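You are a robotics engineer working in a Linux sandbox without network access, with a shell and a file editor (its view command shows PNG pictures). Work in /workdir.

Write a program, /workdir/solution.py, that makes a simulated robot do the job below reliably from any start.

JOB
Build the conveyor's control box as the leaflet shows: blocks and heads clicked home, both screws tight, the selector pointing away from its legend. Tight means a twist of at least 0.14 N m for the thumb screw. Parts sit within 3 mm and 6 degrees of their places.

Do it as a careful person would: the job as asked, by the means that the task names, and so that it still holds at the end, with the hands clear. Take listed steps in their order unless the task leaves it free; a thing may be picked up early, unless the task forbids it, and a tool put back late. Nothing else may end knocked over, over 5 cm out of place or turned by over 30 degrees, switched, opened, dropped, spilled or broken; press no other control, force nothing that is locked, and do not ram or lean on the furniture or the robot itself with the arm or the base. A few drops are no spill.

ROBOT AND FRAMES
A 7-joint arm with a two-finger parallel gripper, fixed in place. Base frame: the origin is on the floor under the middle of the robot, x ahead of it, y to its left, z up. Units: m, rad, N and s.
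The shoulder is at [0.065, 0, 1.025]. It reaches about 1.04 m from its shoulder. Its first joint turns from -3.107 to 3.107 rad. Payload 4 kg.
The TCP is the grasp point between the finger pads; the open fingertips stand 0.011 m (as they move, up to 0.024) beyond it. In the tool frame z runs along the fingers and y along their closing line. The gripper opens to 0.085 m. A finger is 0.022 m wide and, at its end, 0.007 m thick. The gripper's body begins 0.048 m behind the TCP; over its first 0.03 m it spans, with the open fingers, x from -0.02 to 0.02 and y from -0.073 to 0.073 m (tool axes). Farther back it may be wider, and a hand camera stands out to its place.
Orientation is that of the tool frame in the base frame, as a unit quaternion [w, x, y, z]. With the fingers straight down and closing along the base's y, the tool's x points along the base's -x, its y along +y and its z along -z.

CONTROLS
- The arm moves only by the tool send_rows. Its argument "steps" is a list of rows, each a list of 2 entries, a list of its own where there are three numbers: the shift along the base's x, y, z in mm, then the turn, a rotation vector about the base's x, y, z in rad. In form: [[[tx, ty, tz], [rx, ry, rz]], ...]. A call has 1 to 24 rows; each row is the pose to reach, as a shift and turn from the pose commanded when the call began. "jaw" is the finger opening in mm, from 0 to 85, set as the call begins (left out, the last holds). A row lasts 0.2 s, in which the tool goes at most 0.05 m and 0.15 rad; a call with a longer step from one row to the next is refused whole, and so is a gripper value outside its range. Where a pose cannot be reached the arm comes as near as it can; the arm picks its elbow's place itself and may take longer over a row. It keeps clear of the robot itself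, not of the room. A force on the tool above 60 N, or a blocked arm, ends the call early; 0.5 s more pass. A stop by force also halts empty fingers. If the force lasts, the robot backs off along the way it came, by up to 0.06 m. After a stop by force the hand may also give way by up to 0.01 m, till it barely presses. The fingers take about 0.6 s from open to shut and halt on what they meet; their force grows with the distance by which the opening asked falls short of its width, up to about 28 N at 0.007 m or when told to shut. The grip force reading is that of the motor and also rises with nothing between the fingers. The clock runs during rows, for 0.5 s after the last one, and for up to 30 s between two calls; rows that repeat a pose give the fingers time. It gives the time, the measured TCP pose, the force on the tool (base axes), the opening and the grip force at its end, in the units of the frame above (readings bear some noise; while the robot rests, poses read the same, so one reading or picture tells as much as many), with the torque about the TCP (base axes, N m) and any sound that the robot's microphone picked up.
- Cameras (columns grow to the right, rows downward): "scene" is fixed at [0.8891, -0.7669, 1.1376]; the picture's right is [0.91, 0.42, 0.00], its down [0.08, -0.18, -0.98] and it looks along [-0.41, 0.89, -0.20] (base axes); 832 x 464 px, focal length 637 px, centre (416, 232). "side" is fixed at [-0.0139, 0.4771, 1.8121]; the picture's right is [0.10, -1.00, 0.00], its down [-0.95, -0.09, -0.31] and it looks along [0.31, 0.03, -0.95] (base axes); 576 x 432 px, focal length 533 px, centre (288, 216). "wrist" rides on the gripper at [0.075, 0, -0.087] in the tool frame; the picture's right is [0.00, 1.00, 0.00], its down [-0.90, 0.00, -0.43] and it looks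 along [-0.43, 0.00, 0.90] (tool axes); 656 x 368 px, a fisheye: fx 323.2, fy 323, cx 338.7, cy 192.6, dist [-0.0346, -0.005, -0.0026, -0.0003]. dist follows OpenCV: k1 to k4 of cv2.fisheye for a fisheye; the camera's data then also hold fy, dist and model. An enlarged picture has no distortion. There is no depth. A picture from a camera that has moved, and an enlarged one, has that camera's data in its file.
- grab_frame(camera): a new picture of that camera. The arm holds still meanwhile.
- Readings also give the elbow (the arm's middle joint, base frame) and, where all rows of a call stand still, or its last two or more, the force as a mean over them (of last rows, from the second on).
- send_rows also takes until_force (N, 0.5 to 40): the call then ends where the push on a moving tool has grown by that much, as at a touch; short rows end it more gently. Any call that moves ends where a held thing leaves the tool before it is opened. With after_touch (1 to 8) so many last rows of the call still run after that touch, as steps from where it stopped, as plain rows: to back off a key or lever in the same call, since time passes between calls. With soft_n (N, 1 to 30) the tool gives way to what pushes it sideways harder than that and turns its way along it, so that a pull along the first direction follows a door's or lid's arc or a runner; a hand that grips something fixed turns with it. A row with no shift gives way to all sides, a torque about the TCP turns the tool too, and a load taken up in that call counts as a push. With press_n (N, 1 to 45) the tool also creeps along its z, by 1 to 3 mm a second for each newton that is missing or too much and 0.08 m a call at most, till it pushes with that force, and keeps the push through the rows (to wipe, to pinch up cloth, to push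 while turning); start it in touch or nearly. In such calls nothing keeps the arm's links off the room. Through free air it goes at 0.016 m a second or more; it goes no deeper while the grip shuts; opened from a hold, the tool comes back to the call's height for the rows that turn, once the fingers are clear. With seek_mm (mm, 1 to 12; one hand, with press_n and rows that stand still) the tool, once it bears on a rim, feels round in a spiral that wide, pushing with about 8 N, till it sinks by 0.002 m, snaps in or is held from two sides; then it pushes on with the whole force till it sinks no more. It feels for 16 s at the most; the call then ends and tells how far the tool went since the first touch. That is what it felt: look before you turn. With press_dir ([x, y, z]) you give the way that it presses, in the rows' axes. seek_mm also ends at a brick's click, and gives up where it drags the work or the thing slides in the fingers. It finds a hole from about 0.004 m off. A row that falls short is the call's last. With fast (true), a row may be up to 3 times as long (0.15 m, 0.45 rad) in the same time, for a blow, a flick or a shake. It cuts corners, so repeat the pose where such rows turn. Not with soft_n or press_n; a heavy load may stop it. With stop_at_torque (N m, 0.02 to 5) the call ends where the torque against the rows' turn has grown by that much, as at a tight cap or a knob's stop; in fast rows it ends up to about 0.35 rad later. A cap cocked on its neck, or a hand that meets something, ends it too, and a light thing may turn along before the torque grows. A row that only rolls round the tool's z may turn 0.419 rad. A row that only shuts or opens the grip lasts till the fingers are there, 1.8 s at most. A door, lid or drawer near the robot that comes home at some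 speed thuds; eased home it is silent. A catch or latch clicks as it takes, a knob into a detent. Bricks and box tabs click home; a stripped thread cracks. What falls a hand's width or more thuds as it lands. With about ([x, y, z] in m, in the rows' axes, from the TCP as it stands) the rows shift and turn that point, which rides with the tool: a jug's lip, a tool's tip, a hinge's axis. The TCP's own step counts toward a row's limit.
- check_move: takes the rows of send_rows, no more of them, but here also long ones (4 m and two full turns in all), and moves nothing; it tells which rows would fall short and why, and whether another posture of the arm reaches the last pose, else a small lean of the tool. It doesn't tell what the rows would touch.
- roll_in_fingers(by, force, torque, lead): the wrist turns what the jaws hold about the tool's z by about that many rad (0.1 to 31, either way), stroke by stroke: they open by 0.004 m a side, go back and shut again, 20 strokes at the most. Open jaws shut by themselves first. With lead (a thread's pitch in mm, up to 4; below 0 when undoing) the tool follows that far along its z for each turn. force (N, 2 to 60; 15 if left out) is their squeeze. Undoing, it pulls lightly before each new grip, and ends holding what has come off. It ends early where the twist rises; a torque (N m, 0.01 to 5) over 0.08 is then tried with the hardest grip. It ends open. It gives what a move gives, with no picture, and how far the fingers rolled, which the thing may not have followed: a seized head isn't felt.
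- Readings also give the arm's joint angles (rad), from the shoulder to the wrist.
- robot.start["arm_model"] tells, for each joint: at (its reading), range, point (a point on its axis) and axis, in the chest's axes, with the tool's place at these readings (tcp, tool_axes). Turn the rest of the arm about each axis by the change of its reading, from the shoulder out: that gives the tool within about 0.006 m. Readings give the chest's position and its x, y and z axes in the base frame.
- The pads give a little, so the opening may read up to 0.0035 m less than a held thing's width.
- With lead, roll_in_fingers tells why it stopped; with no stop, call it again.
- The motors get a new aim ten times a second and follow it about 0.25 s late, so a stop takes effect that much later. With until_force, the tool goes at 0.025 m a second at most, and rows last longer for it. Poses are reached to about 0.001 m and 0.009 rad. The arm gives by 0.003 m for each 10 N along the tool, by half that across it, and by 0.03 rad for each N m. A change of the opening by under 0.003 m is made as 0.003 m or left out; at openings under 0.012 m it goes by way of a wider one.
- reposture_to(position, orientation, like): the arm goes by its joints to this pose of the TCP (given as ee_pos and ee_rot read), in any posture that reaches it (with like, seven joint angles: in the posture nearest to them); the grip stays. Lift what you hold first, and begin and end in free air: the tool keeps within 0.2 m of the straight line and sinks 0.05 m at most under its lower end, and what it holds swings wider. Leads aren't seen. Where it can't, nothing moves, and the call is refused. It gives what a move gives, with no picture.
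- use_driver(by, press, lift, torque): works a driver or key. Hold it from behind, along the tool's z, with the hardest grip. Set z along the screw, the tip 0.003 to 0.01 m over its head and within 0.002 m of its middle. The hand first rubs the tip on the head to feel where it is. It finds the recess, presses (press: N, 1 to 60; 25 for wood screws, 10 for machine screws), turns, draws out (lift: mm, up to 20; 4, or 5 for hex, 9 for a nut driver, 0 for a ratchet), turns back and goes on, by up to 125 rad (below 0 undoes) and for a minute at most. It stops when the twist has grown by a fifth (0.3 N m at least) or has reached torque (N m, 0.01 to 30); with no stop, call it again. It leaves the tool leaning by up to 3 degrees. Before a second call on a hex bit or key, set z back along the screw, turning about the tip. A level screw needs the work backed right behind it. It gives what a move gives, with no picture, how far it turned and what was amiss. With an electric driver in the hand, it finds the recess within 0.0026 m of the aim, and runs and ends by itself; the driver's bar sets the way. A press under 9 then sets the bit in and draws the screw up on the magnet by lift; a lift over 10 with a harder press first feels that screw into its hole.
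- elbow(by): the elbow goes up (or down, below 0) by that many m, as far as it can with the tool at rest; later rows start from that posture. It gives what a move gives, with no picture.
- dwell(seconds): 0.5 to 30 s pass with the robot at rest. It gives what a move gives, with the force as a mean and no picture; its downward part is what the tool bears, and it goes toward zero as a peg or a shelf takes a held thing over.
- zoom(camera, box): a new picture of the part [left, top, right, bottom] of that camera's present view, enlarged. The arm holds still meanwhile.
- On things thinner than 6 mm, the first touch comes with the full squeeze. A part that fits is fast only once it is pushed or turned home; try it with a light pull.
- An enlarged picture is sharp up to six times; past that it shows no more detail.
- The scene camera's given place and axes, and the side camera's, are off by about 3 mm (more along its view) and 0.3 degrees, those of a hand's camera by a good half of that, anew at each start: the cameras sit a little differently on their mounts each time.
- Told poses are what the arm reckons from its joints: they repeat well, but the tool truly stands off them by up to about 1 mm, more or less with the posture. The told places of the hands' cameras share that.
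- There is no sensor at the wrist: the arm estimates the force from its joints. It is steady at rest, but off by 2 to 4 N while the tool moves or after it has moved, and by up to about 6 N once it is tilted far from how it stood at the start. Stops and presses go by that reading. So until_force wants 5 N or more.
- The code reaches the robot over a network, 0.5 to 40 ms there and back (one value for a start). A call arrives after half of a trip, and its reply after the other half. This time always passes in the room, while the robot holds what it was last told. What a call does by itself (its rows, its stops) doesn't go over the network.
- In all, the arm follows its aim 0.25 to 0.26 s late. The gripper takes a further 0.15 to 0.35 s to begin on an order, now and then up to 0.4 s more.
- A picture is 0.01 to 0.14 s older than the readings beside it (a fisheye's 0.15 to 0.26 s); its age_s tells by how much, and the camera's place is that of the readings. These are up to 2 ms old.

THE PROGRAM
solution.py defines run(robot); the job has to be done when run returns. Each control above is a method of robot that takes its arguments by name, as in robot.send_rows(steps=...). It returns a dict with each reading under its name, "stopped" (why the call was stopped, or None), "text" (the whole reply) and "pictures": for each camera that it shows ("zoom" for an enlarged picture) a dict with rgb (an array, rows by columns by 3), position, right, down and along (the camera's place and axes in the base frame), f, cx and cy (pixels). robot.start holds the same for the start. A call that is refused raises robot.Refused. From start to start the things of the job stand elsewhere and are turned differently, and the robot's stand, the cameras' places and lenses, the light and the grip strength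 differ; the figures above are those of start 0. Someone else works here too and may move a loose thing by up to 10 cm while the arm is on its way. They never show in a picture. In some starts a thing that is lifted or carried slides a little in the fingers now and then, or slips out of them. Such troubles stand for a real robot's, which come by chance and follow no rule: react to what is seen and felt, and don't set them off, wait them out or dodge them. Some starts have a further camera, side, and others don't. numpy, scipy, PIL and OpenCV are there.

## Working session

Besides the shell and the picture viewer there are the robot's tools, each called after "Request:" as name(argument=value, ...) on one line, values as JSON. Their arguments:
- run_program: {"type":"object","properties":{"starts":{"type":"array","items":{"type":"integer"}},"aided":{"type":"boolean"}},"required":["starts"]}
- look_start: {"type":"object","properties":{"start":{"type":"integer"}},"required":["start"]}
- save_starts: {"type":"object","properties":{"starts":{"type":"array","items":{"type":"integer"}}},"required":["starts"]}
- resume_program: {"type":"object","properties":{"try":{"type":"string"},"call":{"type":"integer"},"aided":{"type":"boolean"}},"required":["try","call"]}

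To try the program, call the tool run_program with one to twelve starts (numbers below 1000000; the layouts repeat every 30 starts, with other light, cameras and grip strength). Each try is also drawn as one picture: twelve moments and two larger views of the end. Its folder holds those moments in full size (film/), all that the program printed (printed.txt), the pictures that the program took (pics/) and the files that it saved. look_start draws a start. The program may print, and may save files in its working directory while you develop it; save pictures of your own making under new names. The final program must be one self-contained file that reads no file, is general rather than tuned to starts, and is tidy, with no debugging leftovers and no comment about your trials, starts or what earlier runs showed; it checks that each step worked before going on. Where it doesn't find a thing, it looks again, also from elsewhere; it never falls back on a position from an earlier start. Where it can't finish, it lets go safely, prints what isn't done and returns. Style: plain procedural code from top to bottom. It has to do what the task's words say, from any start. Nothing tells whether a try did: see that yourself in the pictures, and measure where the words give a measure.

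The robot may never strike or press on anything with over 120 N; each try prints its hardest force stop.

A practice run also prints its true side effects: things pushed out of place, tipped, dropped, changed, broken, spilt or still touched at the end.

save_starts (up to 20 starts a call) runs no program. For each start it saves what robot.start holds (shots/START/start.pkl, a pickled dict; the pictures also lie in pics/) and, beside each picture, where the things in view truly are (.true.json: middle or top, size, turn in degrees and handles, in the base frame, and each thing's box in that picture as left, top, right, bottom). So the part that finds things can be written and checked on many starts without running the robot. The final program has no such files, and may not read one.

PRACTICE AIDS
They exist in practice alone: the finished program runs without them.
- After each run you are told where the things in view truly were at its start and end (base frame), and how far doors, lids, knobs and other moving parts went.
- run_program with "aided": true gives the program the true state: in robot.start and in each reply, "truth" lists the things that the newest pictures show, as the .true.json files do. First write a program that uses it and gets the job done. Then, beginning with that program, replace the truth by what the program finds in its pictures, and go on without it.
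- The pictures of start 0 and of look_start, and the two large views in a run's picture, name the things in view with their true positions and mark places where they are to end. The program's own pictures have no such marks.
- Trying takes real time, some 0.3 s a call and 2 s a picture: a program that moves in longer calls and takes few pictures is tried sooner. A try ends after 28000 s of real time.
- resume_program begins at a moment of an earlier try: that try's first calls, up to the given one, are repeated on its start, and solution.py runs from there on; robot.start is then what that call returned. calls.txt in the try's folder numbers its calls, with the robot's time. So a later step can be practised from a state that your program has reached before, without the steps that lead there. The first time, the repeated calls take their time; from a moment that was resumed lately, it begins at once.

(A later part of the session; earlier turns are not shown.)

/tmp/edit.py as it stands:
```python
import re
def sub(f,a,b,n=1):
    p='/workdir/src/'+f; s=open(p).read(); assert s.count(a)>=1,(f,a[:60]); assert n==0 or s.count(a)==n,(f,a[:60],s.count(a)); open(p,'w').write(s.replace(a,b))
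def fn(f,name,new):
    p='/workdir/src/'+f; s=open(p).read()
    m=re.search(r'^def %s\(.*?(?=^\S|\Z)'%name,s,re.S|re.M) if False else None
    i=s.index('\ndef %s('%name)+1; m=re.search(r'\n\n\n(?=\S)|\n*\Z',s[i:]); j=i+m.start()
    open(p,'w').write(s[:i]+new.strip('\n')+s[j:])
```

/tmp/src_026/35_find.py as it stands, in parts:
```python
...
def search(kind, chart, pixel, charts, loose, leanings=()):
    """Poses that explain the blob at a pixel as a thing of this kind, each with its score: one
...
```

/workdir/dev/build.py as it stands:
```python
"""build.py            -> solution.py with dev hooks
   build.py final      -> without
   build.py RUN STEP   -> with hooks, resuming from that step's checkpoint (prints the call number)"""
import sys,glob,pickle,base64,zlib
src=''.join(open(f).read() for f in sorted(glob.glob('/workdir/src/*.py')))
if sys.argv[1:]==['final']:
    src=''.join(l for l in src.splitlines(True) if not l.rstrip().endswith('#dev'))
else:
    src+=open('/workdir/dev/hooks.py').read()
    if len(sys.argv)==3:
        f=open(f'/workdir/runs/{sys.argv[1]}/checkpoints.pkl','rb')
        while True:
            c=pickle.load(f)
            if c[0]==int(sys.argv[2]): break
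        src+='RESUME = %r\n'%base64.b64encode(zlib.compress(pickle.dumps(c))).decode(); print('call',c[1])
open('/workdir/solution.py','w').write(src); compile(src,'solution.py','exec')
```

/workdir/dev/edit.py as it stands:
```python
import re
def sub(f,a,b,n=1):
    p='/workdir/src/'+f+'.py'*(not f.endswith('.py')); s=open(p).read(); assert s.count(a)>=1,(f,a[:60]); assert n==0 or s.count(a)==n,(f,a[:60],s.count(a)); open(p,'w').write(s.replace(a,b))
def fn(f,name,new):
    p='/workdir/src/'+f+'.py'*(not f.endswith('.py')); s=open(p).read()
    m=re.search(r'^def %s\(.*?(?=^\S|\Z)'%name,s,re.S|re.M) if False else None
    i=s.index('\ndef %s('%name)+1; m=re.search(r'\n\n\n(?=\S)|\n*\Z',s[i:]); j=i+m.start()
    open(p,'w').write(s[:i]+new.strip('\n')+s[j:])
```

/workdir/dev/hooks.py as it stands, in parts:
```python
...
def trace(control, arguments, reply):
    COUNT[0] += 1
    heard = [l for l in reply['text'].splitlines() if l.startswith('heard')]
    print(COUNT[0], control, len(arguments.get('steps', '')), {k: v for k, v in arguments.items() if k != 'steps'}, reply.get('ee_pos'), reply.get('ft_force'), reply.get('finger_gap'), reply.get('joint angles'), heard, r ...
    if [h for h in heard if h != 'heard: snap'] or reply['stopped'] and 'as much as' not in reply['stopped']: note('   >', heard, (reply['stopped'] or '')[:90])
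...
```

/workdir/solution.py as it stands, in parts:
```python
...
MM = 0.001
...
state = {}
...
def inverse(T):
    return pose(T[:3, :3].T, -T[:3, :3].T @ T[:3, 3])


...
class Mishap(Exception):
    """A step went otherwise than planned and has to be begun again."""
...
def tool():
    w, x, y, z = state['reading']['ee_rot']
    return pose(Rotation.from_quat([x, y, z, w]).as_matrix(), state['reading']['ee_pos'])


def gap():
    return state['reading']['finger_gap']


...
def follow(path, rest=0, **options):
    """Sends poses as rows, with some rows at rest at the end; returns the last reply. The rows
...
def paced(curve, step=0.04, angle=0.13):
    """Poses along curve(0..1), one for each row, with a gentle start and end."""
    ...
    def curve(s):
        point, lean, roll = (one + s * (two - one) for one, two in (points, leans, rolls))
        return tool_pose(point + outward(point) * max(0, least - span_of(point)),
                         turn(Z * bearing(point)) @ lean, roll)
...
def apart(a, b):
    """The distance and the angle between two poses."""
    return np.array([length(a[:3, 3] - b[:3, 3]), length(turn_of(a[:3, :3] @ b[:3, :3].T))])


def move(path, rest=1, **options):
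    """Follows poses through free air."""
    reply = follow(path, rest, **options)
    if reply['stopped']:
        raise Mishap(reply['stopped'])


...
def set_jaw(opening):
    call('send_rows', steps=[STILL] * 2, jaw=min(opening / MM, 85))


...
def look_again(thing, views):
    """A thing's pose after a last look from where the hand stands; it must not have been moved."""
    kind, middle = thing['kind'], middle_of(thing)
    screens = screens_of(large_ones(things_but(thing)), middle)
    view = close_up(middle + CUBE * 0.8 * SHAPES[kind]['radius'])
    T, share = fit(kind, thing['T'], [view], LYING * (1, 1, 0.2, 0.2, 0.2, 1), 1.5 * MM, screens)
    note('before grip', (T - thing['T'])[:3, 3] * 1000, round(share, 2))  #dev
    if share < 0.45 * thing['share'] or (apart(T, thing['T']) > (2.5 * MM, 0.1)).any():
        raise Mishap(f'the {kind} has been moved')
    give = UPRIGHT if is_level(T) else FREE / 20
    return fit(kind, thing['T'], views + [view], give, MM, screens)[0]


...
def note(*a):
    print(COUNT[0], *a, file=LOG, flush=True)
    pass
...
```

```bash
cd /workdir && grep -l "near the robot" runs/*/trace.txt; grep -h "blocked" runs/*/trace.txt | cut -c1-260 | tail -12; sed -n 10,13p runs/026_start69/calls.txt | cut -c1-400; ls runs/026_start69 runs/026_start69/film; for s in 60 61 62 63 64 65 67 68 69 70 71 73; do awk -F'[][]' '{print $0}' runs/026_start$s/trace.txt | python3 -c "
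import sys,re
m=-9
for l in sys.stdin:
    x=re.findall(r'\[((?:-?[\d.e-]+, ){6}-?[\d.e-]+)\] \[',l)
    if x: m=max(m,float(x[-1].split(',')[0]))
print($s,m,end='; ')"; done
```

```text
runs/026_start69/trace.txt
185 send_rows 7 {} [0.1551, 0.5429, 0.854] [1.0, -1.5, -1.0] 0.012 [0.771, 2.14, -2.632, 1.96, 2.066, 1.911, -3.065] [] stopped in row 2: the arm was blocked (upper arm on something outside); the commanded pose is now the measured one
186 send_rows 9 {} [0.1499, 0.547, 0.8542] [0.8, -1.0, 0.8] 0.012 [0.768, 2.136, -2.599, 1.972, 2.079, 1.881, -3.058] [] stopped in row 7: the arm was blocked (upper arm on something outside); the commanded pose is now the measured one
187 send_rows 24 {'until_force': 6} [0.1453, 0.5506, 0.8442] [1.1, -1.4, 0.7] 0.012 [0.723, 2.138, -2.508, 1.977, 2.077, 1.803, -3.054] [] stopped in row 6: the arm was blocked (upper arm on something outside); the commanded pose is now the measured one
208 send_rows 11 {'jaw': 85.0} [0.0828, 0.6769, 0.8433] [-1.4, 1.5, 1.7] 0.0848 [1.854, 1.145, 0.525, 0.703, -0.103, 1.374, -1.536] [] stopped in row 8: the arm was blocked (hand on something outside); the commanded pose is now the measured one
543 send_rows 11 {'jaw': 85.0} [0.1456, 0.672, 0.835] [-0.1, -0.3, 1.6] 0.0848 [1.733, 1.22, 0.218, 0.585, 0.342, 1.484, -1.765] [] stopped in row 10: the arm was blocked (hand on something outside); the commanded pose is now the measured one
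398 send_rows 11 {'jaw': 85.0} [0.3817, 0.5235, 0.84] [0.4, 1.7, 2.3] 0.0847 [1.414, 0.998, 0.365, 1.079, 0.202, 1.185, -1.754] [] stopped in row 9: the arm was blocked (hand on something outside); the commanded pose is now the measured one
12 send_rows 12 {'jaw': 85.0} [-0.0985, 0.53, 1.0351] [-0.4, 1.2, 2.3] 0.0851 [1.655, 0.45, -0.187, 1.356, -0.072, 1.121, 0.593] [] stopped in row 8: the arm was blocked (arm near the robot's body); the commanded pose is now the measured one
103 send_rows 14 {'jaw': 85.0} [0.0927, 0.3516, 0.8607] [-0.4, 0.0, 1.5] 0.0847 [1.724, 0.367, 0.356, 2.135, -0.271, 0.639, -1.145] [] stopped in row 13: the arm was blocked (arm near the robot's body); the commanded pose is now the measured one
10 19.4 s elbow
11 19.5 s grab_frame
12 21.7 s send_rows
13 22.6 s send_rows
runs/026_start69:
calls.txt
checkpoints.pkl
film
film.png
kept.pkl
log.txt
pics
printed.txt
solution.py
trace.txt

runs/026_start69/film:
00_0s.png
01_42s.png
02_97s.png
03_169s.png
04_238s.png
05_296s.png
06_461s.png
07_574s.png
08_801s.png
09_1112s.png
10_1242s.png
11_1442s.png
60 2.405; 61 1.775; 62 1.312; 63 1.871; 64 1.236; 65 2.169; 67 2.126; 68 1.539; 69 2.342; 70 2.241; 71 2.154; 73 2.101; 
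```

View /workdir/runs/026_start69/film.png

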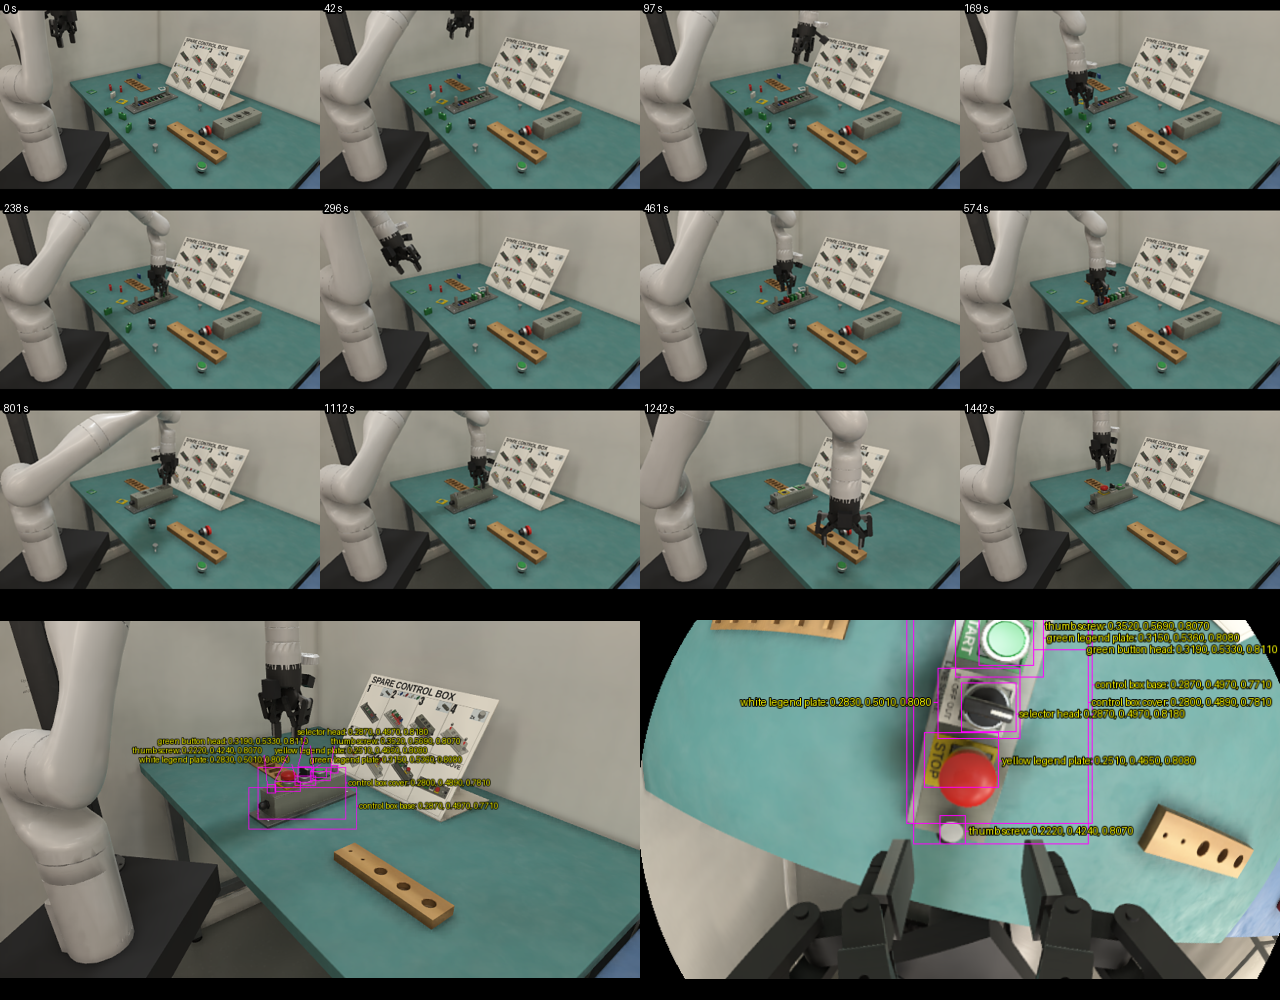

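```bash
cd /workdir && awk '$1>=545' runs/026_start73/log.txt | cut -c1-250 | head -60
```

```text
551 gripped 37.6 35.2 [-2.2, -0.6, 1.4] [0.46 0.19 0.6 ]
553    > [] stopped in row 10: the held thing left the tool; the commanded pose is now the measured on
553 MISHAP stopped in row 10: the held thing left the tool; the commanded pose is now the measured one
562 identify base [506.6 -19.7 739.9] yaw -91.4 tilt 0.4 0.72
566 identify mushroom head [466.  -64.8 807.2] yaw -119.7 tilt 0.0 0.25
566    searched [('mushroom head', '[466.  -64.8 807.2] yaw -119.7 tilt 0.0', 0.0, -1502)]
566 find: not there mushroom head
570 identify base [506.6 -19.7 740. ] yaw -91.3 tilt 0.5 0.64
572 elbow [-1.01  0.9  -0.73  0.56  0.33  1.95  2.14] [0.227, -0.281, 1.29]
594 survey [('leaflet', '[673.8  30.  744.7] yaw -91.2 tilt 60.0', 64149), ('drilled rack', '[ 437.3 -321.8  739.8] yaw -90.0 tilt 0.0', 9657), ('slotted rack', '[555.5 290.5 739.9] yaw -90.2 tilt 0.0', 12765), ('mushroom head', '[397.4 -53.6 754.4] 
598 identify mushroom head [398.6 -52.7 755.1] yaw 97.8 tilt 82.3 0.69
598    searched [('mushroom head', '[398.6 -52.7 755. ] yaw 99.4 tilt 82.3', 0.69, 1683), ('mushroom head', '[398.6 -52.7 755.1] yaw 97.8 tilt 82.3', 0.69, 1689), ('mushroom head', '[398.6 -52.7 755. ] yaw 128.5 tilt 82.3', 0.69, 1707), ('mushroom he
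598 seated? [ -12.5 -107.   -41.2] yaw -166.2 tilt 82.1 rise -94.3 -30.8
598 plan 1.95 width 38/52 lean 0.75 roll 0.93 [ 560.8 -254.6  740. ] yaw 68.0 tilt 0.0
599 elbow [0.99 0.46 0.89 2.44 0.06 0.23 1.33] [0.1698, 0.154, 1.4009]
602 before grip [ 0.83  2.68 -0.  ] 0.75
602 MISHAP the mushroom head has been moved
608 identify base [506.  -20.2 740.3] yaw -91.4 tilt 0.0 0.72
612 identify mushroom head [398.7 -52.6 754.5] yaw 99.2 tilt 81.2 0.71
612    searched [('mushroom head', '[398.7 -52.6 754.5] yaw 99.2 tilt 81.2', 0.71, 1570), ('mushroom head', '[398.7 -52.6 754.5] yaw 97.3 tilt 81.2', 0.7, 1569), ('mushroom head', '[398.8 -51.6 752.5] yaw -10.6 tilt 75.8', 0.41, 1647), ('mushroom hea
612 seated? [ -13.  -106.5  -42.8] yaw -169.4 tilt 81.2 rise -95.3 -32.4
612 plan 3.11 width 38/52 lean 0.75 roll 0.93 [ 560.8 -254.6  740. ] yaw 68.3 tilt 0.0
614 elbow [1.34 0.9  0.87 2.29 0.22 0.4  0.73] [0.142, 0.3221, 1.2841]
616 before grip [ 2.83  2.91 -0.01] 0.72
616 MISHAP the mushroom head has been moved
623 identify base [506.2 -20.6 739.6] yaw -91.3 tilt 0.5 0.68
640 elbow [ 0.38 -0.16  0.91  2.07 -0.12  1.31  2.12] [0.006, -0.0299, 1.4412]
643 elbow [-0.45  0.41  0.87  1.72 -0.38  1.44  2.99] [0.211, -0.0811, 1.4088]
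647 survey [('leaflet', '[673.8  30.1 744.6] yaw -91.1 tilt 60.0', 77664), ('drilled rack', '[ 437.1 -321.8  739.9] yaw 89.9 tilt 0.0', 11282), ('slotted rack', '[555.4 290.5 739.9] yaw 89.7 tilt 0.0', 12203), ('mushroom head', '[397.  -54.  754.4] y
651 identify mushroom head [398.7 -52.7 754.6] yaw 96.3 tilt 82.2 0.7
651    searched [('mushroom head', '[398.7 -52.7 754.6] yaw -167.5 tilt 82.3', 0.71, 1696), ('mushroom head', '[398.7 -52.7 754.6] yaw 33.1 tilt 82.2', 0.71, 1705), ('mushroom head', '[398.7 -52.7 754.6] yaw 100.2 tilt 82.2', 0.7, 1696), ('mushroom h
651 seated? [ -13.3 -106.6  -41.4] yaw -75.9 tilt 81.8 rise -94.1 -31.2
651 plan 1.87 width 38/52 lean 0.72 roll 1.16 [ 560.8 -254.6  740. ] yaw 159.7 tilt 0.0
652 elbow [0.81 0.47 0.7  2.33 0.12 0.38 1.36] [0.199, 0.1361, 1.3981]
655 before grip [-0.21  1.42 -0.  ] 0.93
658 gripped 37.6 35.0 [-1.7, 0.6, 1.0] [ 0.16 -0.11  0.  ]
662 in hand [1.1 0.6 0.8] [-0.   3.5 -0. ] 0.9 0.9
664 touch [ 0.35  0.21 -0.25] [-1.8, -1.8, 1.8]
671 identify mushroom head [ 559.  -256.4  740.1] yaw 159.6 tilt 0.0 0.88
671 seated? [186.5  58.3 -58.4] yaw -109.1 tilt 0.5 rise -58.6 -58.2
671 plan 0.52 width 38/52 lean 0.0 roll 0.12 False
672 elbow [-0.14  0.85  0.62  1.38 -0.52  1.07  0.49] [0.3741, -0.0521, 1.3001]
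674 before grip [-0.19 -0.47  0.  ] 0.87
677 gripped 38.1 34.3 [-2.0, 0.1, -0.9] [-0.63 -0.49  0.11]
680 in hand [ 0.1  1.  -0.2] [0.1 0.2 0. ] 0.8 0.8
680 base [0.09 0.57] 0.1 0.69 2
682 touch [-0.11  0.29  9.48] [-0.5, 0.3, 2.1]
683 pressed {} [-0.11 -0.11  0.48] [-2.4, 0.8, 24.5] 1
687 ==== step 16 end real 2806 s cpu 510 s clock 1624.9
```

```bash
cd /workdir && cat > /tmp/st3.py <<'E'
import re,glob,sys,numpy as np
for d in sorted(sum([glob.glob(f'runs/{r}_start*') for r in sys.argv[1:]],[])):
    try: L=open(d+'/log.txt').read().splitlines(); T=open(d+'/trace.txt').read().splitlines()
    except: continue
    def pos(n):
        m=re.search(r'\} \[([^\]]*)\]',T[n-1]); return np.array([float(x) for x in m.group(1).split(',')]) if m else None
    kind=None;base=None
    for l in L:
        m=re.search(r'==== step \d+ (.*?) real',l)
        if m: kind=m.group(1)
        m=re.search(r'calibrated \[([^\]]*)\]',l)
        if m: base=np.array([float(x) for x in m.group(1).split()])/1000
        if ' gripped ' in l: g=int(l.split()[0])
        if '   > ' in l and 'left the tool' in l:
            n=int(l.split()[0]); p=pos(n)
            print(d[5:],kind,'call +%d'%(n-g),re.search(r'row \d+',l).group(0),'of',T[n-1].split()[2],'from pick %.0f'%(np.linalg.norm((p-pos(g))[:2])*1000),'up %.0f'%((p-pos(g))[2]*1000),'to base %.0f'%(np.linalg.norm((p-base)[:2])*1000), re.search(r"\[.*?\]",l).group(0), '|', open(d+'/printed.txt').read().splitlines()[-1][:40])
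E
python3 /tmp/st3.py 017 018 019 020 022 026
```

```text
017_start1 yellow plate call +20 row 8 of 8 from pick 345 up 70 to base 48 [] | 724 the yellow plate is not in the finge
017_start1 yellow plate call +22 row 2 of 2 from pick 345 up 71 to base 48 [] | 724 the yellow plate is not in the finge
018_start0 button head call +2 row 6 of 21 from pick 1 up 81 to base 380 [] | 862 stopped in row 11: the held thing le
018_start0 selector head call +2 row 12 of 24 from pick 184 up 82 to base 279 [] | 862 stopped in row 11: the held thing le
018_start0 mushroom head call +2 row 11 of 19 from pick 198 up 80 to base 194 [] | 862 stopped in row 11: the held thing le
018_start18 green block call +2 row 4 of 20 from pick 0 up 69 to base 337 [] | Not done: red block, red block, terminal
018_start23 white plate call +2 row 12 of 21 from pick 227 up 93 to base 230 ['heard: thud'] | 562 there is no place for the yellow pla
019_start16 cover call +1 row 5 of 5 from pick 2 up 29 to base 353 [] | Not done: white plate, yellow plate, but
019_start16 white plate call +23 row 6 of 6 from pick 124 up 80 to base 4 [] | Not done: white plate, yellow plate, but
019_start18 green block call +2 row 13 of 20 from pick 263 up 75 to base 75 [] | The box is built.
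019_start18 yellow plate call +8 row 4 of 6 from pick 325 up 57 to base 49 [] | The box is built.
019_start19 red block call +2 row 19 of 24 from pick 297 up 74 to base 150 [] | The box is built.
019_start28 cover call +2 row 13 of 24 from pick 146 up 70 to base 243 [] | The box is built.
019_start5 green plate call +8 row 2 of 2 from pick 312 up -3 to base 149 [] | The box is built.
020_start13 green block call +2 row 12 of 18 from pick 219 up 75 to base 71 [] | The box is built.
020_start13 button head call +2 row 11 of 17 from pick 202 up 82 to base 65 [] | The box is built.
020_start15 white plate call +29 row 2 of 2 from pick 247 up 5 to base 356 [] | The box is built.
020_start16 red block call +2 row 4 of 23 from pick 1 up 68 to base 297 [] | The box is built.
020_start16 red block call +2 row 7 of 23 from pick 19 up 71 to base 276 [] | The box is built.
020_start16 red block call +2 row 19 of 22 from pick 399 up 66 to base 118 [] | The box is built.
020_start16 green plate call +2 row 21 of 24 from pick 152 up 83 to base 26 [] | The box is built.
020_start20 yellow plate call +2 row 24 of 24 from pick 208 up 94 to base 166 [] | The box is built.
020_start21 yellow plate call +34 row 2 of 2 from pick 355 up 7 to base 62 [] | Not done: yellow plate, button head, sel
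020_start49 white plate call +1 row 1 of 2 from pick 0 up 0 to base 378 [] | The box is built.
020_start8 terminal block call +2 row 4 of 24 from pick 1 up 73 to base 471 [] | The box is built.
020_start8 yellow plate call +2 row 15 of 22 from pick 355 up 92 to base 95 ['heard: thud'] | The box is built.
020_start8 mushroom head call +4 row 7 of 11 from pick 49 up 84 to base 128 [] | The box is built.
020_start8 mushroom head call +2 row 4 of 13 from pick 1 up 87 to base 134 [] | The box is built.
022_start22 red block call +2 row 5 of 24 from pick 0 up 74 to base 270 [] | The box is built.
022_start22 mushroom head call +2 row 5 of 19 from pick 1 up 91 to base 430 [] | The box is built.
022_start27 green plate call +2 row 15 of 24 from pick 89 up 92 to base 112 [] | The box is built.
022_start36 green block call +2 row 6 of 24 from pick 3 up 74 to base 151 [] | The box is built.
022_start45 white plate call +1 row 5 of 5 from pick 1 up 17 to base 309 [] | The box is built.
026_start73 mushroom head call +2 row 10 of 14 from pick 153 up 82 to base 60 [] | The box is built.
```

```bash
cd /workdir && cat > /tmp/e5.py <<'E'
exec(open('/workdir/dev/edit.py').read())
sub('70_work', """    if share < 0.45 * thing['share'] or (apart(T, thing['T']) > (2.5 * MM, 0.1)).any():
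""", """    most = 2.5 * MM * (1 + state['vary']), 0.1
    if share < 0.45 * thing['share'] or (apart(T, thing['T']) > most).any():
""")
E
python3 /tmp/e5.py
cat > dev/faults.py <<'E'

# ---- development only: drops parts on purpose, to practise the recovery
import random as _random
FAULT = dict(dice=None, armed=False, count={})
_grip, _go = grip, go
def grip(thing, way, views):
    _grip(thing, way, views)
    FAULT['dice'] = FAULT['dice'] or _random.Random(int(state['base']['T'][0, 3] * 1e6))
    step = len(state.get('mounted', []))
    chance = dict(block=0.2, cover=0.6, screw=0.45, plate=0.45, head=0.45).get(thing['kind'].split()[-1], 0)
    FAULT['armed'] = not FAULT['count'].get(step) and FAULT['dice'].random() < chance
def go(legs, opening):
    if not (FAULT['armed'] and state['held']):
        return _go(legs, opening)
    FAULT['armed'] = False
    FAULT['count'][len(state.get('mounted', []))] = 1
    path = [T for curve, step in legs for T in paced(curve, step) + [curve(1)]]
    cut = max(1, min(len(path) - 2, int(len(path) * FAULT['dice'].random() ** 0.7)))
    move(path[:cut], 0)
    where = tool()
    follow(path[cut:cut + 3], 0, jaw=min(85, gap() / MM + 8))
    note('DROPPED', state['held']['kind'], 'up %.0f' % ((where[2, 3] - state['z']) * 1000), 'at', (inverse(state['base']['T']) @ where)[:2, 3].round(3) * 1000, where[:2, 3].round(3))
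    set_jaw(0)
    raise Mishap('dropped on purpose')
E
python3 dev/build.py && cat dev/faults.py >> solution.py && python3 -m py_compile solution.py && rm -rf /tmp/src_027 && cp -r src /tmp/src_027
```

```text
(no output)
```

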